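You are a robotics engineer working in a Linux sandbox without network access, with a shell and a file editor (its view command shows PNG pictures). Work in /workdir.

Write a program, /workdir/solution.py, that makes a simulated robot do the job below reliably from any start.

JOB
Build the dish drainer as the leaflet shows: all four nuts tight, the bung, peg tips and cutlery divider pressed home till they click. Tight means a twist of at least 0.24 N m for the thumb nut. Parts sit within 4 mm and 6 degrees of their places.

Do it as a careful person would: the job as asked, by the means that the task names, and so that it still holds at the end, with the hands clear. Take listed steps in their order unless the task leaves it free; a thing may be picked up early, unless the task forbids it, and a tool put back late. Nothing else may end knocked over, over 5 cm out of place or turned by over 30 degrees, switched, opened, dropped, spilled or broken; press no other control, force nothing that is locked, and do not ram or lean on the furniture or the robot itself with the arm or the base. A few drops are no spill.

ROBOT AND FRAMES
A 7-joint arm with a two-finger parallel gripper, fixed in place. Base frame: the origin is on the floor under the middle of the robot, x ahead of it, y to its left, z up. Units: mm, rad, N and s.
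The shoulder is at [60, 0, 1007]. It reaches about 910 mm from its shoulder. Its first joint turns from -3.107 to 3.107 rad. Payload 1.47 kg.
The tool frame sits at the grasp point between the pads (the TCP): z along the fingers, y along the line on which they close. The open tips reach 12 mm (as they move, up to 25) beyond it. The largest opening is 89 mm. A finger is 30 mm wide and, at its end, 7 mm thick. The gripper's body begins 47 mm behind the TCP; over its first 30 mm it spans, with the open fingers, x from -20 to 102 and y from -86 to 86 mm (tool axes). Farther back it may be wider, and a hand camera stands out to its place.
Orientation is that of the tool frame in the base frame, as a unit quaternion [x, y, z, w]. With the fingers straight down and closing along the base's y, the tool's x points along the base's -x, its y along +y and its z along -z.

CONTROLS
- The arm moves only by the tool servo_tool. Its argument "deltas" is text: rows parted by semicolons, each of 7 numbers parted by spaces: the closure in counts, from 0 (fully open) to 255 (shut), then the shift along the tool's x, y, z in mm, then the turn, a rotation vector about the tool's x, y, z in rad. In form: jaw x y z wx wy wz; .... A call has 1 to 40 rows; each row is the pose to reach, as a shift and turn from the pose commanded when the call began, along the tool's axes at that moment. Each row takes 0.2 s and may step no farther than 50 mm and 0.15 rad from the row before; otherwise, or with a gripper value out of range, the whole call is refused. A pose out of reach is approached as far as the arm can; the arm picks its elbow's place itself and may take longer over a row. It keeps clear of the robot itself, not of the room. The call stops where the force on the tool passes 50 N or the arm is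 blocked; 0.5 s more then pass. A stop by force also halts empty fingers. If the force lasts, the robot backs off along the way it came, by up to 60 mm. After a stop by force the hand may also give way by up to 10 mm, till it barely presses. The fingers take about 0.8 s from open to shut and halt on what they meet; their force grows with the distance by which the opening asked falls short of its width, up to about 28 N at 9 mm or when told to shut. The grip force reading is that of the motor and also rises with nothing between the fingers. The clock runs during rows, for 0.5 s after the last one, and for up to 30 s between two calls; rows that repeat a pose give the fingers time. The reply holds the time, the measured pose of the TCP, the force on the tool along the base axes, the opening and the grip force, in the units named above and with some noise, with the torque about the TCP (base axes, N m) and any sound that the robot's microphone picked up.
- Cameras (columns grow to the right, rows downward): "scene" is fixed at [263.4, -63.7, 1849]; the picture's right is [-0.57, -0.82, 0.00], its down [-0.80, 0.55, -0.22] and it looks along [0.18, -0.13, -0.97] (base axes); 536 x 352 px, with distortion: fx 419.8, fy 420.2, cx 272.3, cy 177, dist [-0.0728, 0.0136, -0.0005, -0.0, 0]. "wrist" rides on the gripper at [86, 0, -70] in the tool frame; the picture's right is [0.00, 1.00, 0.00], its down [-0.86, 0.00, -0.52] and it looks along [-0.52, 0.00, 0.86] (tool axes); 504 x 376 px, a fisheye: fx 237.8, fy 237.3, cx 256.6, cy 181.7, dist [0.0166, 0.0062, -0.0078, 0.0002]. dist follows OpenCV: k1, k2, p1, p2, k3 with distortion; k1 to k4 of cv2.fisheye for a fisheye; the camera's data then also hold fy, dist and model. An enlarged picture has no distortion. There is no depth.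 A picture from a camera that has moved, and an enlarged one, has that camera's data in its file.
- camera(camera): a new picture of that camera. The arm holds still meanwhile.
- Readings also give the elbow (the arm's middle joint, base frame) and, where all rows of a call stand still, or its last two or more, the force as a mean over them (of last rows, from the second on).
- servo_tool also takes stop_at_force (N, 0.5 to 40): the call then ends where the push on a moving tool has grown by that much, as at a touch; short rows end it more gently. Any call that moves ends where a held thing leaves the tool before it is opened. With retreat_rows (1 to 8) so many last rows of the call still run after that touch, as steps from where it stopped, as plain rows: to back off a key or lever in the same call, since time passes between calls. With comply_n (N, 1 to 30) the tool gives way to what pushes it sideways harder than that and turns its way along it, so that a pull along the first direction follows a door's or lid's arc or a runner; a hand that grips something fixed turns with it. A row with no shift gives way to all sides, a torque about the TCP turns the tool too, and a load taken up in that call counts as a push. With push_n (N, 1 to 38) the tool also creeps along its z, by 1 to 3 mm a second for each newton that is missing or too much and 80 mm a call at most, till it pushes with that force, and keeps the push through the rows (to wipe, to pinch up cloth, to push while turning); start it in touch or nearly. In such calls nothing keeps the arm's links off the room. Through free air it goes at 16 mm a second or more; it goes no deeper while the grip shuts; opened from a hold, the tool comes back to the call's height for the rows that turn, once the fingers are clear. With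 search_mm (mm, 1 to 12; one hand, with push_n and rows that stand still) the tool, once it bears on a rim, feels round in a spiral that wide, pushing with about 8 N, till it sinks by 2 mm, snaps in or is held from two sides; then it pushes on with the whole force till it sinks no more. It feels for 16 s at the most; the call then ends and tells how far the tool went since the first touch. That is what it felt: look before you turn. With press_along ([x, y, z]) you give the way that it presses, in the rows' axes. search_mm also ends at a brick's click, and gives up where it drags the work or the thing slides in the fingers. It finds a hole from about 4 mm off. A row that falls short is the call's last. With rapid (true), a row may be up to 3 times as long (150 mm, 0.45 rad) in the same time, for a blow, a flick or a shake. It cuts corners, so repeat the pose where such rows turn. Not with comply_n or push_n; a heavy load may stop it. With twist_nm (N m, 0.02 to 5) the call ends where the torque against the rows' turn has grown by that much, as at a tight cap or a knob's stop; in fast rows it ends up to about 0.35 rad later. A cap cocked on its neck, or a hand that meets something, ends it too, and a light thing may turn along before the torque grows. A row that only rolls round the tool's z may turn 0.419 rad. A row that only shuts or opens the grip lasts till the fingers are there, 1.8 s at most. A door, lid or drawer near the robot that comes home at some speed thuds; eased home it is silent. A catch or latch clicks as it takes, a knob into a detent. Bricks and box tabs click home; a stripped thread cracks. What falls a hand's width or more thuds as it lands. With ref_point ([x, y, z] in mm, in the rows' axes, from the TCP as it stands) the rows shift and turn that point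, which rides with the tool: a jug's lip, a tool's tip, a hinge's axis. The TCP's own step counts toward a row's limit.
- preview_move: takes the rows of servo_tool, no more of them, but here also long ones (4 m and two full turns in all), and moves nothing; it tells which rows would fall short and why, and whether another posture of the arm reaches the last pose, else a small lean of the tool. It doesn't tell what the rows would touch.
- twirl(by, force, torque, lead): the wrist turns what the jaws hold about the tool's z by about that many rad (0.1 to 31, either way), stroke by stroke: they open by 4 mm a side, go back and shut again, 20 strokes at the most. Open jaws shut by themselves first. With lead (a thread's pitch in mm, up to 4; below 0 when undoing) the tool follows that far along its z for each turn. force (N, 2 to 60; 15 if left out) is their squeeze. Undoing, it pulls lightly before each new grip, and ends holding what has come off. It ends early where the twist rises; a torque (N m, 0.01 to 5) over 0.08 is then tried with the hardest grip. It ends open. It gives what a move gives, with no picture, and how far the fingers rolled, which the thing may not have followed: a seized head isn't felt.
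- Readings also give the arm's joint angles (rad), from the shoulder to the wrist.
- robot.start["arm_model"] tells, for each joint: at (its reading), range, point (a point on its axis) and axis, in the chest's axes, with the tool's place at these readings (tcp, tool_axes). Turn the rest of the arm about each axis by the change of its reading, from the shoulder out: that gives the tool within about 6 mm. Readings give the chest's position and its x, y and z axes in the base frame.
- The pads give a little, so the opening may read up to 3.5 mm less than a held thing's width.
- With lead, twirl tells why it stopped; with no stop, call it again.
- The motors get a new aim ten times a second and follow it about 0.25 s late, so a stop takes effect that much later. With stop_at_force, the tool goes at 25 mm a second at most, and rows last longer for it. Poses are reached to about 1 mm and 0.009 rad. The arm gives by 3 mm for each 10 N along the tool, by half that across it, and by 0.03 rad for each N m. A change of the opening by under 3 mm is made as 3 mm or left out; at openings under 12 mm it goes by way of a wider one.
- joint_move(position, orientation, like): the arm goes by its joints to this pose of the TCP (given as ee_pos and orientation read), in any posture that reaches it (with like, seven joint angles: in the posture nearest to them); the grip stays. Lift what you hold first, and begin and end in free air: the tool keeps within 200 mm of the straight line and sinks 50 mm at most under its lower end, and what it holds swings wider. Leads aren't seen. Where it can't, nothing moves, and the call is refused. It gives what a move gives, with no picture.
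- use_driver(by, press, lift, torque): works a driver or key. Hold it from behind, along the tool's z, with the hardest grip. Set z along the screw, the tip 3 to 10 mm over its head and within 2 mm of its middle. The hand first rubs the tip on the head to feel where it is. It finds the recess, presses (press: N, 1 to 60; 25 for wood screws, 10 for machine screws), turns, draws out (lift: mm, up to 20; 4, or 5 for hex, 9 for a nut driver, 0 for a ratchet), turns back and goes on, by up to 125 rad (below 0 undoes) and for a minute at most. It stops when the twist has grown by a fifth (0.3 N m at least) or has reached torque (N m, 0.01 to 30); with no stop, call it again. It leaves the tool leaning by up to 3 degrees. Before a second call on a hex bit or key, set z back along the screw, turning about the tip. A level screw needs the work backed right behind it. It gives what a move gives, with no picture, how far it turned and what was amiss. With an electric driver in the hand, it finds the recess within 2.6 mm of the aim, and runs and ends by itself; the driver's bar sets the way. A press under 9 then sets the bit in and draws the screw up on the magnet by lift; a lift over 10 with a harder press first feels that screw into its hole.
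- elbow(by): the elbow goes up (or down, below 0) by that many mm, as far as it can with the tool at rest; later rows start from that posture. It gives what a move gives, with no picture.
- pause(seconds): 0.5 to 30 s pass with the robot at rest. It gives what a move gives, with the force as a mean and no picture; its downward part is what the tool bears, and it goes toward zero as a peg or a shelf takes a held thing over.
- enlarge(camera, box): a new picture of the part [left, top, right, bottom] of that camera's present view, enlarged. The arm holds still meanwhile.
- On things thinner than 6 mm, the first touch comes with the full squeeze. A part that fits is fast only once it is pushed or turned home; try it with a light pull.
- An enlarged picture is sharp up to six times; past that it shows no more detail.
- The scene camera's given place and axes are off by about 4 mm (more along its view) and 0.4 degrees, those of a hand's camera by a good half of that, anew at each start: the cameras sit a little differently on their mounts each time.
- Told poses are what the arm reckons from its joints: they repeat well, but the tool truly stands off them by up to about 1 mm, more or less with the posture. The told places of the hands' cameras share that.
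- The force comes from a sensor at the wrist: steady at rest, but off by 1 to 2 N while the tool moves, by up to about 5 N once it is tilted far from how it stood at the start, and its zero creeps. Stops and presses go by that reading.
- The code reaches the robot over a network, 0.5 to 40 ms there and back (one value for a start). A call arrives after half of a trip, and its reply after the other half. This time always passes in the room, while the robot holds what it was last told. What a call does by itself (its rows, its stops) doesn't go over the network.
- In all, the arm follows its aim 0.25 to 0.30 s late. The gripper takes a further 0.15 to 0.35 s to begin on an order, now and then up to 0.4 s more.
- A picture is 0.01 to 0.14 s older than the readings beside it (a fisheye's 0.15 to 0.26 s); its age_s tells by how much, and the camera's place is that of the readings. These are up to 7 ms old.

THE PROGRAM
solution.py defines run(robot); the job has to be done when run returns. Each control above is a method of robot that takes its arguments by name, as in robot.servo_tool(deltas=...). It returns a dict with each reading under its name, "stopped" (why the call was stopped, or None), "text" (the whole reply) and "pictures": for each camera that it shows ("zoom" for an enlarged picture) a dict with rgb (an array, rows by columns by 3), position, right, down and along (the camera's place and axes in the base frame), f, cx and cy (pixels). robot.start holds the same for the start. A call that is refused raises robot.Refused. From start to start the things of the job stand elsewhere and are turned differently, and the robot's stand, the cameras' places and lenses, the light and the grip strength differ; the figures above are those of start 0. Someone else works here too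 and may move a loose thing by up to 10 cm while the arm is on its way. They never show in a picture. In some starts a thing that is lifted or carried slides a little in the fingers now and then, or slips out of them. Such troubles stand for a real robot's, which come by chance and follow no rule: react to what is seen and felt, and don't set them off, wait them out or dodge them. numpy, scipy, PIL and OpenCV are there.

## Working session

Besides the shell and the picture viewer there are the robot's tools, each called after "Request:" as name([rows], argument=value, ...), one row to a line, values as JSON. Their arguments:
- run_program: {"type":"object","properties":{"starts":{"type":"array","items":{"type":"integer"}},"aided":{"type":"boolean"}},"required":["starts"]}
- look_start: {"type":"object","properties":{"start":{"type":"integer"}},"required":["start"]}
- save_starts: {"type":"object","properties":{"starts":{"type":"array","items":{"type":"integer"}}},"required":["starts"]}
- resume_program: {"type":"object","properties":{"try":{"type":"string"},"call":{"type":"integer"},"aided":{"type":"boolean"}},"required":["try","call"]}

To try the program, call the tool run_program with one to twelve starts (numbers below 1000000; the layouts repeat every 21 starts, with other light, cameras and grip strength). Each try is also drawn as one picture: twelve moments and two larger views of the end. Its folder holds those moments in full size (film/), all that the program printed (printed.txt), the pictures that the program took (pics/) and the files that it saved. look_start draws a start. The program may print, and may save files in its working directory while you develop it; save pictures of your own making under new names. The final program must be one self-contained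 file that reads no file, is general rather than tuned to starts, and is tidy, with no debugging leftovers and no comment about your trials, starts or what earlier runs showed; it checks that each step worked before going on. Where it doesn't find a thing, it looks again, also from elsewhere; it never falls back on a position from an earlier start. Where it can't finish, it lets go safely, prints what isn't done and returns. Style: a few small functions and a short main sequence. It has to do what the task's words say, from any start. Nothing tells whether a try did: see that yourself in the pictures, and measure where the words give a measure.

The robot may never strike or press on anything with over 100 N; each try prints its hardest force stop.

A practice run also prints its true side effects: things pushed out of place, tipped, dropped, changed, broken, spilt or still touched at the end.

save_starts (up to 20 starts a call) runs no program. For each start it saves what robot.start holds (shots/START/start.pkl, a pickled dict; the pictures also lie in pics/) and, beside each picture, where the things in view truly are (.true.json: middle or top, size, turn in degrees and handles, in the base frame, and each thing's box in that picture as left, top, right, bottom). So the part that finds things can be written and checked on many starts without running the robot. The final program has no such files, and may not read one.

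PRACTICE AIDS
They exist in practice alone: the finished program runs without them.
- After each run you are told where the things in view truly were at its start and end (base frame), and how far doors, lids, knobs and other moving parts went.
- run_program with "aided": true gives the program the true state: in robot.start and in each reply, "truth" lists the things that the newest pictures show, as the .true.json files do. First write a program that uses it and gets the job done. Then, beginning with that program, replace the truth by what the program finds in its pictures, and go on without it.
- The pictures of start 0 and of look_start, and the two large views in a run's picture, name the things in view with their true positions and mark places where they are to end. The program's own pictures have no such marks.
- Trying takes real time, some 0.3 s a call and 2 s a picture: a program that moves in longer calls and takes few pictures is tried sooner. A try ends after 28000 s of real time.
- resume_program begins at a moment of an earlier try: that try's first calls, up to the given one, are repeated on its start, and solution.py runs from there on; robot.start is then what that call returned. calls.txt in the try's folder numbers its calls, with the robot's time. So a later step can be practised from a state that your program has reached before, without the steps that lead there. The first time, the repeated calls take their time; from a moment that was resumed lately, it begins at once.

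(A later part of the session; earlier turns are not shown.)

```bash
cd /workdir; cat src/f_bench.py
```

```text
# ---------------------------------------------------------------- what stands on the table

SAFE = 125.0  # over this height nothing stands but the leaflet and the built pegs
LOW = 26.0  # at this height a part is carried over the bare table
COLUMN = np.vstack([circle(100, SHOULDER[2] + z, 15, SHOULDER[:2])[0] for z in range(-260, 100, 20)])


def depth_in(polygon, point):
    """How far a point lies within a polygon, seen from above; below 0 outside."""
    return cv2.pointPolygonTest(polygon, (float(point[0]), float(point[1])), True)


@dataclass(eq=False)
class Thing:
    kind: Kind
    pose: np.ndarray
    fallen: bool = False  # it does not stand as it was laid out
    cramped: bool = False  # it has to be taken out of a tight spot and put down again
    doubt: float = 0.0  # grows with each attempt to take it; 1 for a held part that does not show clearly

    @property
    def cloud(self):
        return apply(self.pose, self.kind.shape.cloud)

    @property
    def solids(self):
        return self.kind.shape.placed(self.pose)

    @property
    def footprint(self):
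        return cv2.convexHull(self.cloud[:, :2].astype(np.float32))

    def overlies(self, pose, depth=-4):
        return depth_in(self.footprint, pose[:3, 3]) > depth

    def overlaps(self, other):
        footprint = self.footprint
        return any(depth_in(footprint, point) > 4 for point in other.cloud)


class Room:
    """The points that the arm must keep off, over a table at some level."""

    def __init__(self, points, level):
        self.tree, self.points, self.level = cKDTree(points), np.vstack([points, COLUMN]), level

    def gaps(self, tool, blocks):
        """How far (up to 30 mm) each block in the tool's frame, and lastly the forearm, is from the points."""
        middle = apply(tool, (0, 0, -60))
        near = apply(inv(tool), self.points[np.linalg.norm(self.points[:, :2] - middle[:2], axis=1) < 190])
        links = forearm(tool)
        behind = min(self.tree.query(links)[0].min(), links[:, 2].min() - self.level) - 55
        return np.array([block.distance(near).min(initial=30) for block in blocks] + [min(behind, 30)])

    def headroom(self, tool, blocks):
        """How far the lowest of some blocks in the tool's frame is over the table."""
        return tool[2, 3] - self.level + min(np.minimum(block.low * tool[2, :3], block.high * tool[2, :3]).sum()
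                                             for block in blocks)

    def rise(self, pose, blocks, margin):
        """How far a pose must go up for some blocks in its frame to pass over everything; below 0 if it may sink."""
        points = self.tree.data
        near = apply(inv(pose), points[np.linalg.norm(points[:, :2] - pose[:2, 3], axis=1) < 240])
        corners = np.array([(block.low - margin, block.high + margin) for block in blocks])
        rises = (near - corners[:, :, None]) / (pose[2, :3] + 1e-9)
        enter, leave = rises.min(1).max(2), rises.max(1).min(2)
        return leave[enter < leave].max(initial=LOW - self.headroom(pose, blocks))

    def forearm_rise(self, tool):
        """How far a pose must go up for the forearm to pass over everything."""
        offsets = self.tree.data[self.tree.data[:, 2] > self.level + 50, None] - forearm(tool)
        return offsets[np.linalg.norm(offsets[..., :2], axis=2) < 65, 2].max(initial=-np.inf) + 65

    def effort(self, tool, width):
        """How awkward a pose of the hand is; infinite if it cannot be taken."""
        if tool[2, 2] > 0.05 or abs(tool[2, 0]) > 0.9 or not 152 < stretch(tool) < 646 or recline(tool) > 0.68:
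            return np.inf
        polar, needed, blocks = to_polar(tool), stretch(tool), hand_blocks(width) + [CAMERA]
        if abs(polar[3]) > 2.6 or self.headroom(tool, blocks) < 1:
            return np.inf
        gaps = self.gaps(tool, blocks)
        if gaps.min() < 0.5:
            return np.inf
        crowding = (np.r_[1, 2, 6, 1, 2, 6, 10, 3, 10, 20] / (gaps + 1)).sum()
        strain = max(needed - 605, 175 - needed, 0) / 20
        slant = np.linalg.norm(polar[4:])
        return crowding + strain + 4 * slant + 2 * slant ** 4 + 0.15 * abs(polar[3])


class Bench:
    """The arm, and all that it knows to be on the table."""

    def __init__(self, robot):
        self.arm = Arm(robot)
        self.level = SHOULDER[2] - 270
        self.edge = self.base = self.holder = self.leaflet = None
        self.loose, self.built = [], []  # built things have their poses in the base's frame
        self.held = None  # with its pose in the tool's frame
        self.taken = None  # the part last taken, as it stood
        self.lost = None  # where a missing part was last
        self.sweeps = itertools.cycle([(480, 380, 4), (640, 310, 6), (300, 310, 6)])  # radius, height, pictures
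        self.bumps = []  # points at which the fingers met something unseen
        self.doubted = []  # parts that a close look did not confirm
        self.stuck = False  # a long move has fallen short

    def things(self, *but):
        fitted = [Thing(part.kind, self.base.pose @ part.pose) for part in self.built if part not in but]
        return [thing for thing in [self.base, self.holder, self.leaflet] + self.loose + fitted
                if thing and thing not in but]

    def room(self, *but):
        return Room(np.vstack([thing.cloud for thing in self.things(*but)] + self.bumps + [np.zeros(3)]), self.level)

    def carried(self):
        return [Thing(self.held.kind, self.arm.tool @ self.held.pose)] if self.held else []

    def covers(self, *but):
        """The solids that can stand between the camera and some things."""
        return [solid for thing in self.things(*but) + self.carried() for solid in thing.solids]

    def lacking(self, kind):
        """How many parts of a kind are not accounted for."""
        known = sum(thing.kind is kind for thing in self.things() + self.carried())
        return sum(step.kind is kind for step in PLAN) - known

    def on_table(self, pose):
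        return depth_in(self.edge, pose[:3, 3]) > -8

    def check_hold(self):
        """If the held part is gone, it is to be looked for first under the hand."""
        if self.held and self.arm.width < self.held.kind.thinnest - 6:
            kind, self.lost, self.held = self.held.kind, self.arm.tool @ self.held.pose, None
            if not self.taken.fallen and apart(self.lost, self.taken.pose) < 30:
                self.loose.append(Thing(kind, self.taken.pose, doubt=-10))
            raise Trouble(f"the {kind.name} slipped out of the fingers")

    def arrive(self, goal, done):
        """Checks the hold and the hand's place after a long move, and keeps the elbow up."""
        arm = self.arm
        if not done:
            arm.rest()
        self.check_hold()
        self.stuck = not done and differ(goal, arm.tool, 4, 0.03)
        if self.stuck:
            raise Trouble("the arm did not get to its goal")
        if 0.6 < abs(arm.joints[2]) < 1.5:
            arm.call("elbow", by=200)

    def travel(self, goal, width=None):
        """Takes the hand to a pose, high over what is in its way; an empty one opens to a width meanwhile."""
        arm, room = self.arm, self.room()
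        start, blocks = arm.aim, hand_blocks(max(width or 0, arm.width)) + [CAMERA]
        if self.held:
            width, blocks = None, blocks + [Block.round(self.held.cloud)]
        for height in np.arange(self.level + SAFE + 25, self.level + 460, 20):
            a, b = (within_reach(shift(z=max(height - pose[2, 3], 0)) @ pose, 635) for pose in (start, goal))
            across = arc(a, b, arm.joints[6])
            if all(room.headroom(pose, blocks) > SAFE - 2 and room.gaps(pose, blocks).min() > 24
                   for pose in [a] + across):
                break
        done = a[2, 3] < start[2, 3] + 1 or arm.move(a)
        if done and width is not None:
            arm.aim_jaw(width)
        self.arrive(goal, done and arm.follow(across + plumb(b[2, 3], goal)))

    def low_way(self, room, corners, goal, pace):
        """Poses that take the held part past some corners and over a goal, no higher than it must go."""
        arm, held = self.arm, self.held
        hand, box = hand_blocks(arm.width) + [CAMERA], [Block.round(held.kind.shape.cloud)]
        margin = (28 if held.kind in (HOOP, PEG, CUP) else 16) + held.doubt * held.kind.size
        unseen = CUP.top * self.lacking(CUP)

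        def cleared(tool):
            rises = room.rise(tool, hand, 12), room.rise(tool @ held.pose, box, margin), room.forearm_rise(tool)
            return shift(z=max(rises) + unseen) @ tool

        poses = [cleared(within_reach(cleared(pose), 640))
                 for pose in route(arm.aim, corners, goal, arm.joints[6], pace)]
        heights = maximum_filter1d([pose[2, 3] for pose in poses], 3)
        heights = np.minimum(np.maximum.accumulate(heights), np.maximum.accumulate(heights[::-1])[::-1])
        heights[-1] = max(heights[-1], goal[2, 3])
        return [arm.aim] + [within_reach(shift(z=z - pose[2, 3]) @ pose, 643) for z, pose in zip(heights, poses)]

    def carry(self, goal):
        """Takes the held part over a goal by a way that is low and keeps off the table's edge."""
        room, base = self.room(), self.base.pose
        front, depth = 160 * np.sign(apply(inv(base), SHOULDER)[1]), (inv(base) @ goal)[1, 3]
        rounds = [apply(base, [(-x, front, 0), (x, front, 0), (x, depth, 0)]) for x in (-215, 215)]
        detours = [corners[i:j] for corners in rounds for i, j in itertools.combinations(range(4), 2)]

        def risk(corners):
            places = np.array([(tool @ self.held.pose)[:3, 3] for tool in self.low_way(room, corners, goal, 45)])
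            hazards = [1 + ((place[2] - self.level) / 30) ** 2 + 15 * np.exp(-depth_in(self.edge, place) / 60)
                       for place in (places[1:] + places[:-1]) / 2]
            return np.linalg.norm(np.diff(places, axis=0), axis=1) @ hazards

        way = self.low_way(room, min([[]] + detours * int(apart(self.arm.aim, goal) > 60), key=risk), goal, 20)
        self.arrive(way[-1], self.arm.follow([pose for a, b in zip(way, way[1:]) for pose in straight(a, b, 22)]))

    def unwind(self):
        """Brings the arm back to its usual posture, high over the table, if its joints have drifted round."""
        arm = self.arm
        if abs(arm.joints[2]) < 0.8 and abs(arm.joints[4]) < 2 and not self.stuck:
            return
        azimuth, wrist = np.clip(to_polar(arm.aim)[[0, 3]], -2, 2)
        goal = from_polar([azimuth, 460, self.level + 310, wrist, 0, 0, 0])
        if self.stuck and arm.aim[2, 3] < goal[2, 3]:
            arm.follow(plumb(arm.aim[2, 3], within_reach(shift(z=goal[2, 3] - arm.aim[2, 3]) @ arm.aim)))
        try:
            self.travel(goal)
        except Trouble:
            if arm.tool[2, 3] < self.level + 230:
                raise
        if arm.swing(goal, [azimuth, -0.07, 0, 1.88, 0, 1.33, wrist]):
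            self.travel(goal)


# ---------------------------------------------------------------- finding things

def overhead(bench, azimuth, radius, height):
    """A picture down on the table, with the TCP this high over it."""
    pitch = np.clip((radius - 260) / 400, 0, 0.5)
    pose = from_polar([azimuth, max(radius, 260), bench.level + height, 0, 0, pitch, 0])
    bench.unwind()
    bench.travel(within_reach(pose), WIDEST)
    return bench.arm.look()


def beside(bench, pose, side, height):
    azimuth, radius = to_polar(pose)[:2]
    return overhead(bench, azimuth + side / radius, radius - 0.37 * height, height)


def around(bench, pose):
    """Two pictures of a place, from either side of it."""
    return [beside(bench, pose, side, 300) for side in (-70, 70)]


def sweep(bench):
    """Pictures of the whole table, from other places each time."""
    radius, height, count = next(bench.sweeps)
    azimuths = 0.15 + np.linspace(-0.175, 0.175, count) * (count + 2)
    order = 1 if bearing(bench.arm.tool[:3, 3]) < 0.15 else -1
    return [overhead(bench, azimuth, radius, height) for azimuth in azimuths[::order]]


def table_middle(bench):
    return np.r_[SHOULDER[:2] + (350, 0), bench.level]


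def take_stock(bench, views, middle, radius):
    """Brings the parts on the table up to date with some views; gives those that were not in their places."""
    standing = [part for part in bench.loose if part.kind in LOOSE and not part.fallen]
    views = [view.behind(bench.covers(*standing)) for view in views]
    field, gone = Survey(views, np.r_[middle[:2], bench.level], radius), []
    for kind in LOOSE:
        known = [part for part in standing if part.kind is kind]
        shown = [part for part in known if np.abs(part.cloud - middle)[:, :2].max() < radius - 30
                 and any(view.behind(bench.covers(part)).shows(part.cloud, 15).mean() > 0.85 for view in views)]
        found = field.find(kind, len(known) + bench.lacking(kind) + 1) if shown or bench.lacking(kind) else []
        for part in known:
            same = [i for i, pose in enumerate(found) if apart(pose, part.pose) < 16]
            if same:
                part.pose = found.pop(same[0])
            elif part in shown:
                bench.loose.remove(part)
                gone.append(part)
        for part in [Thing(kind, pose) for pose in found if bench.on_table(pose)]:
            others = bench.things(bench.leaflet) + [other for other in bench.doubted if other.kind is kind]
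            if bench.lacking(kind) and not any(other.overlaps(part) for other in others):
                bench.loose.append(part)
    return gone


def survey(bench):
    """Finds the base, the leaflet, the holder and the loose parts."""
    views = []
    for _ in range(3):
        views += sweep(bench)
        whole = Survey(views, table_middle(bench), 800)
        bases, holders = whole.find(BASE), whole.find(HOLDER)
        if bases and holders:
            break
    else:
        raise Trouble("the base or the holder is not to be seen")
    bench.base = Thing(BASE, bases[0])
    facing = bearing(bases[0][:3, 3]) - np.pi / 2 + np.arange(-1, 1, 0.05)
    leaflets = Survey(views, bases[0][:3, 3], 480).find(LEAFLET, yaws=facing)
    bench.leaflet = Thing(LEAFLET, leaflets[0]) if leaflets else None
    turned = [holders[0] @ turn(z=k * np.pi / 2) for k in range(4)]
    bench.holder = Thing(HOLDER, max(turned, key=lambda pose: sum(
        match(views, kind.shape, pose @ slot) for kind, slot in SLOTS)))
    bench.loose = [Thing(kind, bench.holder.pose @ slot) for kind, slot in SLOTS]
    for again in range(3):
        if any(bench.lacking(kind) for kind in LOOSE):
            views += sweep(bench) if again else []
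            bench.edge = Survey(views, table_middle(bench), 800).edge()
            take_stock(bench, views, table_middle(bench), 800)


def crossed(views, kind, guess):
    """A guess slid over the first of two views and then along its sight, to suit the second; with its score."""
    score, pose = slide(views[0], kind.shape, guess, 4 + 0.65 * kind.size, np.eye(3)[:2])
    more, pose = slide(views[1], kind.shape, pose, 25, unit(pose[None, :3, 3] - views[0].eye))
    return score + more, pose


def polished(views, kind, pose, level):
    """A pose pulled freely onto the edges of some views, and kept above a level."""
    pose = refine(views, kind.shape, pose, pose, (8, 8, 8, 0.2, 0.2, 0.2), pose @ kind.middle)
    return max(pose, kind.resting(pose, level), key=lambda pose: pose[2, 3])


def evidence(views, kind, pose):
    """For how many edges a part at a pose accounts in some views, and its mean score in them."""
    about = shift(*pose[:3, 3])
    scores = np.array([fit([view], kind.shape, pose, (2, 2, 0, 0, 0, 0), 2.5, about)[0] for view in views])
    return (scores - 0.4) @ [len(seen_outline(view, kind.shape, pose)[0]) for view in views], scores.mean()


def any_poses(views, kind, point, level):
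    """Likely poses of a part near a point, however it lies; the best first."""
    small = [view.reduced(min(30 / (kind.size * view.scale(point)), 1)) for view in views]
    found = []
    for tilt in np.arange(8 if kind.long else 13) * np.pi / 12:
        yaws = np.arange(0, 2 * np.pi, 0.16 / max(np.sin(tilt), kind.long, 0.01))
        for sector in np.array_split(yaws, 1 + len(yaws) // 8):
            guesses = [shift(*point) @ turn(z=yaw) @ turn(x=tilt) @ inv(kind.middle) for yaw in sector]
            pose = max((crossed(small, kind, kind.resting(guess, level)) for guess in guesses), key=first)[1]
            pose = polished(views, kind, polished(small, kind, pose, level), level)
            edges, score = evidence(views, kind, pose)
            if score > 0.58:
                found.append((edges, pose))
    return [pose for _, pose in sorted(found, key=first, reverse=True)]


def coloured(view, part):
    """Whether a view shows a part's colour where the part is thought to be."""
    pixels = view.project(part.cloud[view.shows(part.cloud)]).round().astype(int)
    hits = tones_of(view)[pixels[:, 1], pixels[:, 0]] == list(PALETTE).index(part.kind.tone)
    return hits.sum() >= {HOOP: 0, BUNG: 0.65}.get(part.kind, 0.27) * len(hits)


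def right_way_round(bench, pose):
    """The pose of the lying cup or its reverse, whichever suits a slanting look at one of its ends."""
    arm, room, middle = bench.arm, bench.room(), pose @ CUP.middle

    def drawback(tool):
        return room.effort(tool, WIDEST) - 25 * abs(unit((inv(middle) @ tool @ arm.mount)[:3, 3])[2])

    bench.travel(min((shift(*middle[:3, 3]) @ downward(yaw, pitch) @ shift(z=-170)
                      for yaw in YAWS for pitch in PITCHES), key=drawback))
    views = [arm.zoom(apply(pose, CUP.shape.cloud)).behind(bench.covers())]
    return max(pose, middle @ turn(x=np.pi) @ inv(CUP.middle), key=lambda pose: evidence(views, CUP, pose))


def examine(bench, kind, spot):
    """The part that is near a spot, from close looks on two sides; None if there is none."""
    floors = (bench.base, FLOOR), (bench.holder, HOLDER.top)
    level = bench.level + max(height * fixture.overlies(spot, kind.size / 2) for fixture, height in floors)
    point, views = np.r_[spot[:2, 3], level + 10], []
    for side in (-85, 85):
        whole = beside(bench, spot, side, 170)
        views.append(bench.arm.zoom(point[None], kind.size + 30).behind(bench.covers()))
    known = [part.pose @ kind.middle for part in bench.things() if part.kind is kind]
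    poses = [pose for pose in any_poses(views, kind, point, level)
             if all(apart(pose @ kind.middle, other) > 14 for other in known)]
    if not poses or not coloured(whole, Thing(kind, poses[0])):
        return None
    pose = right_way_round(bench, poses[0]) if kind is CUP and abs(poses[0][2, 2]) < 0.6 else poses[0]
    if lean(pose) > 0.2 or (kind in LOOSE and pose[2, 3] > bench.level + 5):
        return Thing(kind, pose, fallen=True)
    return Thing(kind, kind.resting(upright(pose, 0), bench.level) if kind in LOOSE else pose)


def confirm(bench, views, part, needed):
    """Corrects the pose of a loose part from some views; False if it is not there."""
    kind, about = part.kind, part.pose
    spread = {HOOP: (1.5, 1.5, 0, 0.1, 0.005, 0.02), PEG: (1.5, 1.5, 0, 0.02, 0.02, 0)}.get(
        kind, (10, 10, 0, 0, 0, 0.05 * bool(kind.period)))
    if part.fallen:
        spread, about = (5, 5, 0.5, 0.03, 0.03, 0.1), shift(*part.cloud.mean(0))
    guesses = [part.pose @ other for other in LOOKALIKES.get(kind, [SAME])]
    score, pose = fit([view.behind(bench.covers(part)) for view in views], kind.shape, part.pose, spread,
                      13 if kind in LOOSE else 8, about, guesses)
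    there = score > needed and apart(pose @ kind.middle, part.pose @ kind.middle) < 20
    if there:
        part.pose = pose
    return there


def restock(bench, kind):
    """Looks in the holder for parts of a kind that are not accounted for."""
    views = refind(bench, bench.holder)
    for part in [Thing(kind, bench.holder.pose @ slot) for suited, slot in SLOTS if suited is kind]:
        known = any(apart(part.pose, other.pose) < 15 for other in bench.loose)
        if bench.lacking(kind) and not known and confirm(bench, views, part, 0.35):
            bench.loose.append(part)


def search(bench, kind):
    """Looks for a missing part, standing or fallen: round where it was last, or else all over the table."""
    near, bench.lost = bench.lost, None
    if kind not in LOOSE:
        restock(bench, kind)
        if not bench.lacking(kind):
            return
    views = sweep(bench) if near is None else around(bench, near)
    take_stock(bench, views, table_middle(bench), 800)
    if not bench.lacking(kind):
        return
    alike = [thing for thing in bench.things() if thing.kind.tone == kind.tone or thing is bench.leaflet]
    covers = [(solid, at) for thing in alike for solid, at in thing.solids if not isinstance(solid, Wire)]
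    spots = Survey([view.behind(covers) for view in views], table_middle(bench), 800).patches(kind)
    spots = [spot for spot in spots if bench.on_table(spot) and not any(thing.overlies(spot) for thing in alike)
             and abs(bearing(spot[:3, 3])) < 1.9 and apart(spot, shift(*SHOULDER)) < 950]
    for spot in sorted(spots, key=lambda spot: apart(spot, bench.base.pose if near is None else near))[:5]:
        part = examine(bench, kind, spot)
        if part:
            return bench.loose.append(part)


def relocate(bench, fixture, pose):
    """Sets the base or the holder at a pose, level on the table, with what stands in it."""
    pose = shift(*pose[:2, 3], bench.level) @ turn(z=heading(pose))
    for part in bench.loose:
        if fixture is bench.holder and fixture.overlies(part.pose):
            part.pose = pose @ inv(fixture.pose) @ part.pose
    fixture.pose = pose


def sight_fixture(bench, fixture, view):
    """Corrects the pose of the base or the holder from a view; False if it is not there."""
    score, pose = fit([view.behind(bench.covers(fixture))], fixture.kind.shape, fixture.pose,
                      (8, 8, 2, 0.004, 0.004, 0.03), 10)
    if score > 0.45:
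        relocate(bench, fixture, pose)
    return score > 0.45


def refind(bench, fixture):
    """Finds the base or the holder after it has been moved; gives the views of it."""
    views = [view.behind(solid for thing in bench.carried() for solid in thing.solids)
             for view in around(bench, fixture.pose)]
    for pose in Survey(views, fixture.pose[:3, 3], 320).find(fixture.kind):
        spin = wrap(heading(pose) - heading(fixture.pose), fixture.kind.period)
        relocate(bench, fixture, shift(*pose[:3, 3]) @ turn(z=heading(fixture.pose) + spin))
        return views
    raise Trouble(f"the {fixture.kind.name} is not to be seen")


def calibrate(bench):
    """Finds how the camera sits on the hand, from views of the base on all sides and a touch on its floor."""
    arm, base = bench.arm, bench.base
    marks = BASE.shape.cloud[::25]
    sights = []
    bench.unwind()
    for wrist in (2.4, 0.8, -0.8, -2.4):
        polar = to_polar(base.pose @ shift(z=SAFE + 25) @ downward(0))
        bench.travel(from_polar(np.r_[polar[:3], wrist, 0, 0, 0]) @ shift(-35), 0)
        view = arm.look()
        score, pose = fit([view], BASE.shape, base.pose, (20, 20, 10, 0.02, 0.02, 0.1), 14)
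        if score < 0.45:
            raise Trouble("the base is not where it was seen")
        seen = marks[view.shows(apply(pose, marks))]
        sights.append((view, seen, view.project(apply(pose, seen))))

    def misfit(x):
        pose = shift(*x[:3]) @ base.pose @ turn(z=x[3])
        gaps = [view.project(apply(view.pose @ inv(from_twist(x[4:])) @ inv(view.pose) @ pose, seen)) - pixels
                for view, seen, pixels in sights]
        return np.r_[np.concatenate(gaps).ravel(), x[4:] / (3, 3, 3, 0.005, 0.005, 0.005)]

    x = least_squares(misfit, np.zeros(10)).x
    if np.std(misfit(x)) > 1:
        raise Trouble("the views of the base do not agree")
    base.pose = shift(*x[:3]) @ base.pose @ turn(z=x[3])
    spot = frame(arm.tool[:3, :3], apply(base.pose, (-50, -10, FLOOR + tips_beyond(0))))
    arm.move(shift(z=22) @ spot)
    if arm.move(shift(z=-22) @ spot, 1.5, stop_at_force=4):
        raise Trouble("the fingers did not meet the floor of the base")
    arm.rest()
    error = arm.tool[2, 3] - spot[2, 3]
    if abs(error) > 17:
        raise Trouble("the floor of the base is not where it was seen")
    arm.mount = shift(z=-error) @ arm.mount @ from_twist(x[4:])
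    bench.level = base.pose[2, 3] + error
    rise = shift(z=bench.level - bench.holder.pose[2, 3])
    for thing in bench.things(base):
        thing.pose = rise @ thing.pose
    base.pose[2, 3] = bench.level
```

```bash
cd /workdir; cat src/c_kit.py
```

```text
# ---------------------------------------------------------------- the kit (z from each thing's underside)

@dataclass(eq=False)
class Kind:
    name: str
    shape: Shape
    marks: list  # (tone, points, weight): where its colour is to be seen, and where not
    period: float = 0.0  # the turn after which it looks the same; 0 if it is round
    width: float = 0.0  # where it is gripped
    tips: float = 0.0  # the height of the fingertips on it
    grip: float = 0.0  # the height at which the pads bear on it

    @property
    def tone(self):
        return self.marks[0][0]

    @property
    def top(self):
        return self.shape.cloud[:, 2].max()

    @property
    def thinnest(self):
        return min(self.width, self.top)

    @property
    def middle(self):
        """The middle of its coloured part."""
        return shift(z=self.grip if self is HOOP else self.top / 2)

    @property
    def size(self):
        return np.linalg.norm(apply(inv(self.middle), self.shape.cloud), axis=1).max()

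    @property
    def long(self):
        return self.period == np.pi

    def resting(self, pose, level):
        """The pose, raised or lowered until the thing touches a level."""
        return shift(z=level - apply(pose, self.shape.cloud)[:, 2].min()) @ pose


def rounded(x, y, radius, z):
    """A rectangle with round corners, from its half sides."""
    angle = (np.linspace(0, 1, 7) + np.arange(4)[:, None]).ravel() * np.pi / 2
    corner = np.repeat([(1, 1), (-1, 1), (-1, -1), (1, -1)], 7, axis=0) * (x - radius, y - radius)
    path = np.c_[corner + radius * np.c_[np.cos(angle), np.sin(angle)], 0 * angle + z]
    return np.r_[path, path[:1]]


def patch(tone, z, inner, outer):
    """Marks for a colour that is seen on one loop (half sides and corner radius) and not on a wider one."""
    return [(tone, along(rounded(*loop, z), 4)[0], weight) for loop, weight in ((inner, 1.0), (outer, -1.0))]


def strip(tone, left, right, y, z, weight):
    return tone, along([(left, y, z), (right, y, z)], 4)[0], weight


def tube(bore, mouth, outer, top):
    return Turned((bore, FLOOR), (outer, FLOOR), (outer, top), (mouth, top), (bore, top - mouth + bore))


def hoop_shape():
    bend = np.linspace(0, np.pi / 2, 8)
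    corner = np.c_[23 + 22 * np.cos(bend), 0 * bend, 73 + 22 * np.sin(bend)]
    wire = Wire(np.r_[[(45, 0, 14)], corner, [(19, 0, 95)]], 2.9)
    foot = Turned((0, 0), (2.5, 0), (3.5, 1), (3.5, 14), (0, 14))
    sleeve = Turned((0, -19), (4.6, -19), (6.1, -17), (6.1, 17), (4.6, 19), (0, 19))
    return Shape([wire, (wire, turn(z=np.pi)), (foot, shift(45)), (foot, shift(-45)),
                  (sleeve, shift(z=95) @ turn(y=np.pi / 2))], 1.5)


FLOOR = 13.0
STUDS = [(x, y) for y in (12, -78) for x in (-120, 120)]
SOCKETS = [(x, 75) for x in (-118, -46, 26)]
RING, DRAIN = (106, 75), (18, -33)
HOLES = (-72, -36, 0, 36, 72)
STUD = Turned((0, FLOOR), (4, FLOOR), (4, 39.5), (3, 42), (0, 42))
STUD_END = Turned((0, 0), (4, 0), (4, 8.5), (3, 11), (0, 11))
RING_TUBE, DRAIN_TUBE, SOCKET_TUBE = tube(29.3, 31.4, 33.5, 22), tube(8.7, 10.3, 15, 20), tube(7.3, 8.9, 13, 35)
BAR = Block((-21.4, -1.5, 2), (21.4, 1.5, 16))

BASE = Kind("base", Shape([Rim(rounded(153.2, 113.2, 14.7, 18.2), 1.8), (RING_TUBE, shift(*RING)),
                           (DRAIN_TUBE, shift(*DRAIN))] + [(STUD, shift(*at)) for at in STUDS]
                          + [(SOCKET_TUBE, shift(*at)) for at in SOCKETS], 1.5),
            patch("white", 18, (145, 105, 10), (165, 125, 20)), np.pi)
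LEAFLET = Kind("leaflet", Shape([(Block((-210, 0, -1), (210, 300, 1)), turn(x=np.pi / 3))], 6),
               [strip("white", -200, 200, 0.58 * z, z, 0.3) for z in (12, 80, 150)]
               + [strip("table", -200, 200, -10, 0, 0.5), strip("table", -200, 200, 46, 80, -0.5)]
               + [strip("white", x, x + 20, 0.58 * z, z, -0.15) for x in (-240, 220) for z in (12, 80)], 2 * np.pi)
HOLDER = Kind("holder", Shape([Block((-95, -95, 0), (95, 95, 20))], 3),
              patch("brown", 20, (87, 87, 4), (106, 106, 4)), np.pi / 2)
BUNG = Kind("bung", Shape([Turned((0, 0), (7.25, 0), (8.5, 1.5), (8.5, 6), (13, 6), (13, 9), (6, 9), (7.5, 24), (6, 26),
                                  (0, 26))], 0.8),
            patch("black", 12, (7, 7, 7), (23, 23, 23)), width=15, tips=10, grip=20)
RAIL = Kind("rail", Shape([Block((-135, -12, 0), (135, 12, 18), [(x, 4) for x in HOLES + (-120, 120)])], 3),
            patch("bamboo", 16, (128, 7, 2), (146, 22, 2)), np.pi, width=24, tips=3.5, grip=11)
NUT = Kind("nut", Shape([Turned((5.7, 0), (8.8, 0), (8.8, 4.2), (12.85, 4.2), (12.85, 16.1), (4.2, 16.1),
                                (4.2, 1.5))], 0.8),
           patch("amber", 14, (8.5, 8.5, 8.5), (22, 22, 22)), width=25.7, tips=3.5, grip=11.5)
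HOOP = Kind("hoop", hoop_shape(), [strip("teal", -15, 15, 0, 95, 1)], np.pi, width=12.2, tips=72, grip=95)
PEG = Kind("peg", Shape([Turned((0, 0), (6, 0), (7, 1), (7, 105), (5, 105), (5, 113.5), (3.7, 115), (0, 115))], 1),
           patch("bamboo", 110, (3, 3, 3), (15, 15, 15)), width=14, tips=78, grip=86)
TIP = Kind("tip", Shape([Turned((0, 10), (5, 10), (5, 0), (10.4, 0), (10.4, 10.5), (9.4, 16.8), (5.5, 20.9),
                                (0, 20.9))], 0.8),
           patch("teal", 12, (6, 6, 6), (21, 21, 21)), width=21, tips=2.5, grip=10.5)
CUP = Kind("cup", Shape([Turned((0, 0), (28.3, 0), (28.3, 100), (25.7, 100), (25.7, 3), (0, 3))], 2),
           patch("teal", 98, (25, 25, 25), (38, 38, 38)) + [("teal", circle(22, 4, 4)[0], 0.3)],
           width=56.6, tips=68, grip=76)
DIVIDER = Kind("divider", Shape([Turned((21.4, 0), (24.5, 0), (24.5, 6.7), (29, 6.7), (29, 16.8), (21.4, 16.8)),
                                 BAR, (BAR, turn(z=np.pi / 2))], 1.5),
               patch("white", 15, (25, 25, 25), (39, 39, 39)), np.pi / 2, width=58, tips=7, grip=12)

LOOSE = (RAIL, CUP, DIVIDER, NUT, BUNG, TIP)  # what lies on the table, the largest first
SLOTS = [(HOOP, shift(x, -25, 4) @ turn(z=np.pi / 2)) for x in HOLES] + [(PEG, shift(x, 75, 4)) for x in (-60, 0, 60)]


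@dataclass(eq=False)
class Step:
    kind: Kind
    seat: np.ndarray  # in the base's frame
    host: Shape  # what the part goes onto, in the seat's frame
    entry: float  # the height over the seat at which it can first meet its host
    entered: float  # below this height it has found its way in


def host(solids, z, step=0.8):
    return Shape([(solid, shift(z=z) @ at) for solid, at in Shape(solids, step).solids], step)


RAIL_PAIR = [(Block((-135, -12, 0), (135, 12, 18), [(0, 4)]), shift(x) @ turn(z=np.pi / 2)) for x in (-45, 45)]
PLAN = ([Step(BUNG, shift(*DRAIN, 14), host([DRAIN_TUBE], -14), 6, 4.5)]
        + [Step(RAIL, shift(0, y, FLOOR), None, 29, 4) for y in (12, -78)]
        + [Step(NUT, shift(*at, 31), host([STUD_END], 0), 11, 7) for at in STUDS]
        + [Step(HOOP, shift(x, -33, FLOOR) @ turn(z=np.pi / 2), host(RAIL_PAIR, 0, 2), 18, 4) for x in HOLES]
        + [Step(PEG, shift(*at, FLOOR), host([SOCKET_TUBE], -FLOOR), 22, 4) for at in SOCKETS]
        + [Step(TIP, shift(*at, 118), host(PEG.shape.solids, -105), 10, 8.5) for at in SOCKETS]
        + [Step(CUP, shift(*RING, FLOOR), host([RING_TUBE], -FLOOR, 1.5), 9, 3.5),
           Step(DIVIDER, shift(*RING, 106.3), host(CUP.shape.solids, -93.3, 1.5), 6.7, 4)])
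CLICKING = (BUNG, TIP, DIVIDER)
```

```bash
cd /workdir; cat src/*.py > solution.py; python -m py_compile solution.py && echo compiled; awk 'length>120' solution.py | wc -l; grep -n -i -E "open\(|pickle|truth|debug|TODO|start [0-9]|run [0-9]|import os|import time|imwrite" solution.py; python -m pyflakes solution.py 2>&1 | head; wc -l solution.py; cat src/b_view.py | sed -n 1,200p
```

```text
compiled
0
python3.13: No module named pyflakes
2012 solution.py
# ---------------------------------------------------------------- pictures and fitting

TONES = np.float32([[1 / 3, 1 / 3, 1 / 3], [0.8, 0, -0.8], [-0.6, 1.2, -0.6]])  # brightness and two hues


class View:
    """A picture with its camera's pose, and the placed solids that block its sight."""

    def __init__(self, picture, pose, covers=()):
        self.rgb, self.pose, self.eye, self.covers = picture["rgb"], pose, pose[:3, 3], list(covers)
        self.focal = np.array([picture["f"], picture.get("fy", picture["f"])])
        self.lens = np.r_[picture["dist"][::-1], 1] if picture.get("model") == "fisheye" else None
        self.centre = np.array([picture["cx"], picture["cy"]]) - (0 if self.lens is None else 0.5)
        self.size = np.array(self.rgb.shape[1::-1])
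        self.cache = {}

    def behind(self, covers):
        view = copy.copy(self)
        view.covers = self.covers + list(covers)
        return view

    def reduced(self, factor):
        view = copy.copy(self)
        view.rgb = cv2.resize(self.rgb, None, fx=factor, fy=factor, interpolation=cv2.INTER_AREA)
        view.focal, view.centre = self.focal * factor, (self.centre + 0.5) * factor - 0.5
        view.size, view.cache = np.array(view.rgb.shape[1::-1]), {}
        return view

    def project(self, points):
        p = apply(inv(self.pose), points)
        out = np.hypot(p[..., :1], p[..., 1:2]) + 1e-9
        if self.lens is None:
            r = np.minimum(out / np.maximum(p[..., 2:], 1e-3), 50)
        else:
            angle = np.arctan2(out, p[..., 2:])
            r = angle * np.polyval(self.lens, np.minimum(angle, 1.3) ** 2)
        return p[..., :2] / out * r * self.focal + self.centre

    def shows(self, points, margin=3):
        """Which points lie in the picture and are not covered."""
        points = np.atleast_2d(points)
        pixels = self.project(points)
        seen = ((pixels >= margin) & (pixels < self.size - 1 - margin)).all(1)
        if self.lens is not None:
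            seen &= np.linalg.norm(pixels - self.centre, axis=1) < self.size[0] / 2 - 6
        for solid, at in self.covers:
            seen[seen] = ~solid.hides(apply(inv(at), self.eye), apply(inv(at), points[seen]))
        return seen

    def scale(self, point):
        """Pixels per mm at a point."""
        across = unit(np.cross(point - self.eye, self.pose[:3, 1]))
        return float(np.linalg.norm(self.project(point + across) - self.project(point)))

    def smooth(self, blur):
        if blur not in self.cache:
            self.cache[blur] = cv2.GaussianBlur(self.rgb.astype(np.float32), (0, 0), blur) + 12
        return self.cache[blur]

    def edges(self, blur):
        """Edge directions as doubled angles; length 1 at a clear edge, 0 where there is none."""
        if ("edges", blur) not in self.cache:
            dy, dx = np.gradient(np.log(self.smooth(blur)) @ TONES.T * blur, axis=(0, 1))
            power = (dx * dx + dy * dy).sum(2)
            floor = 0.012 ** 2 + 2 * np.median(power)
            self.cache["edges", blur] = ((dx + 1j * dy) ** 2).sum(2) / (power + floor)
        return self.cache["edges", blur]


def told_pose(picture):
    axes = np.array([picture["right"], picture["down"], picture["along"]]).T
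    return frame(Rotation.from_matrix(axes).as_matrix(), picture["position"])


def sample(image, pixels):
    pixels = pixels.astype(np.float32)
    return cv2.remap(image, pixels[..., 0], pixels[..., 1], cv2.INTER_LINEAR, borderMode=cv2.BORDER_REPLICATE)


def seen_outline(view, shape, pose):
    outline = shape.outline(apply(inv(pose), view.eye))
    seen = view.behind(shape.placed(pose)).shows(apply(pose, outline[0]))
    return [column[seen] for column in outline]


def drawn(view, pose, points, ways):
    """Where outline points fall in a picture, and the outline's normals there."""
    pixels = view.project(apply(pose, points))
    way = unit(view.project(apply(pose, points + 0.1 * ways)) - pixels)
    return pixels, np.c_[way[:, 1], -way[:, 0]]


def agreement(view, pixels, normals, blur):
    """How well an outline lies on the picture's edges: 1 at best."""
    at = np.round(pixels).astype(int)
    inside = ((at >= 0) & (at < view.size)).all(-1)
    at = np.clip(at, 0, view.size - 1)
    doubled = (normals[:, 0] - 1j * normals[:, 1]) ** 2
    return ((view.edges(blur)[at[..., 1], at[..., 0]] * doubled).real * inside).mean(-1)


def match(views, shape, pose):
    """How well the shape at this pose agrees with the pictures: about 0.7 if it is there, 0 if not."""
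    total, count = 0.0, 0
    for view in views:
        points, ways, _ = seen_outline(view, shape, pose)
        if len(points):
            total += len(points) * agreement(view, *drawn(view, pose, points, ways), 1.4)
            count += len(points)
    return total / max(count, 30)


def slide(view, shape, pose, reach, plane):
    """The best score and pose within reach (mm) of a pose, moving along the one or two rows of plane."""
    points, ways, _ = seen_outline(view, shape, pose)
    if len(points) < 12:
        return -1.0, pose
    thin = slice(None, None, 1 + len(points) // 400)
    pixels, normals = drawn(view, pose, points[thin], ways[thin])
    gain = np.array([view.project(apply(pose, points[thin]) + axis) - pixels for axis in plane])
    scale = np.median(np.linalg.norm(gain, axis=2).max(0))
    pace = float(np.clip(np.round(reach * scale / 20), 1, 4))
    count = np.ceil(reach * scale / pace)
    line = np.arange(-count, count + 1) * pace / scale
    moves = np.stack(np.meshgrid(*[line] * len(plane)), -1).reshape(-1, len(plane))
    moves = moves[np.linalg.norm(moves, axis=1) <= reach]
    scores = agreement(view, pixels + np.tensordot(moves, gain, 1), normals, 1.0 + 0.5 * pace)
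    return scores.max(), shift(*(moves[scores.argmax()] @ plane)) @ pose


def nearest_edges(view, pixels, normals, rim, span):
    """For each outline pixel: how far along its normal an edge lies, and how clear it is (0 to 1)."""
    line = np.arange(-span - 1, span + 1.01, 0.5)
    colours = sample(view.smooth(1.0), pixels[:, None] + normals[:, None] * line[:, None])
    tones = colours / colours.mean(1, keepdims=True) @ TONES.T
    change = tones[:, 2:] - tones[:, :-2]
    reddening = colours[:, 2:] - colours[:, :-2]
    reddening = (reddening[..., 0] - 0.75 * reddening[..., 2]) / colours.mean((1, 2))[:, None]
    slope = np.where(rim[:, None], np.maximum(reddening - 0.03, 0), np.linalg.norm(change, axis=2))
    left, mid, right = slope[:, :-2], slope[:, 1:-1], slope[:, 2:]
    clear = mid ** 2 / (mid ** 2 + 0.025 ** 2) * ((mid >= left) & (mid > right))
    best = np.arange(len(mid)), (clear * np.exp(-(line[2:-2] / span) ** 2)).argmax(1)
    bend = np.minimum((left - 2 * mid + right)[best], -1e-6)
    return line[2:-2][best[1]] + np.clip(0.25 * (left - right)[best] / bend, -0.25, 0.25), clear[best]


def refine(views, shape, pose, expected, spread, about, spans=(8, 6, 5, 4, 3, 2.5, 2, 2)):
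    """Pulls a pose onto the pictures' edges. It may differ from `expected` by about `spread`
    (three shifts and three turns, in the frame `about`)."""
    spread = np.maximum(spread, 1e-5)
    twist = to_twist(inv(about) @ pose @ inv(expected) @ about)
    for k, span in enumerate(spans):
        if k % 3 == 0:
            outlines = [[view] + seen_outline(view, shape, pose) for view in views]
        rows, gaps, weights = [], [], []
        for view, points, ways, rim in outlines:
            if len(points) < 6:
                continue
            pixels, normals = drawn(view, pose, points, ways)
            gap, clear = nearest_edges(view, pixels, normals, rim, span)
            places = apply(pose, points)
            gain = np.stack([((view.project(places + 0.1 * axis) - pixels) * normals).sum(1) * 10
                             for axis in about[:3, :3].T], 1)
            rows.append(np.c_[gain, np.cross(apply(inv(about), places) - twist[:3], gain)])
            gaps.append(gap)
            weights.append(clear * np.where(rim, 3, 1))
        if not rows:
            break
        rows, gaps, weights = np.vstack(rows), np.concatenate(gaps), np.concatenate(weights)
        weights *= 60 / max(len(gaps), 60)
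        step = np.zeros(6)
        for _ in range(4):
            weight = weights / (1 + ((gaps - rows @ step) / (0.35 * span)) ** 2)
            step = np.linalg.solve(rows.T @ (rows * weight[:, None]) + np.diag(spread ** -2.0),
                                   rows.T @ (gaps * weight) - twist / spread ** 2)
        twist = twist + step
        pose = about @ from_twist(twist) @ inv(about) @ expected
    return pose


def fit(views, shape, expected, spread, reach, about=None, guesses=None, plane=np.eye(3)[:2]):
    """The score and pose of a shape near where it is expected: each guess is slid over the first
    picture, and the best are refined on all."""
    about = expected if about is None else about
    slid = [slide(views[0], shape, guess, reach, plane) for guess in guesses or [expected]]
    slid.sort(key=first, reverse=True)
    poses = [refine(views, shape, pose, expected, spread, about) for _, pose in slid[:2]]
    return max(((match(views, shape, pose), pose) for pose in poses), key=first)
```

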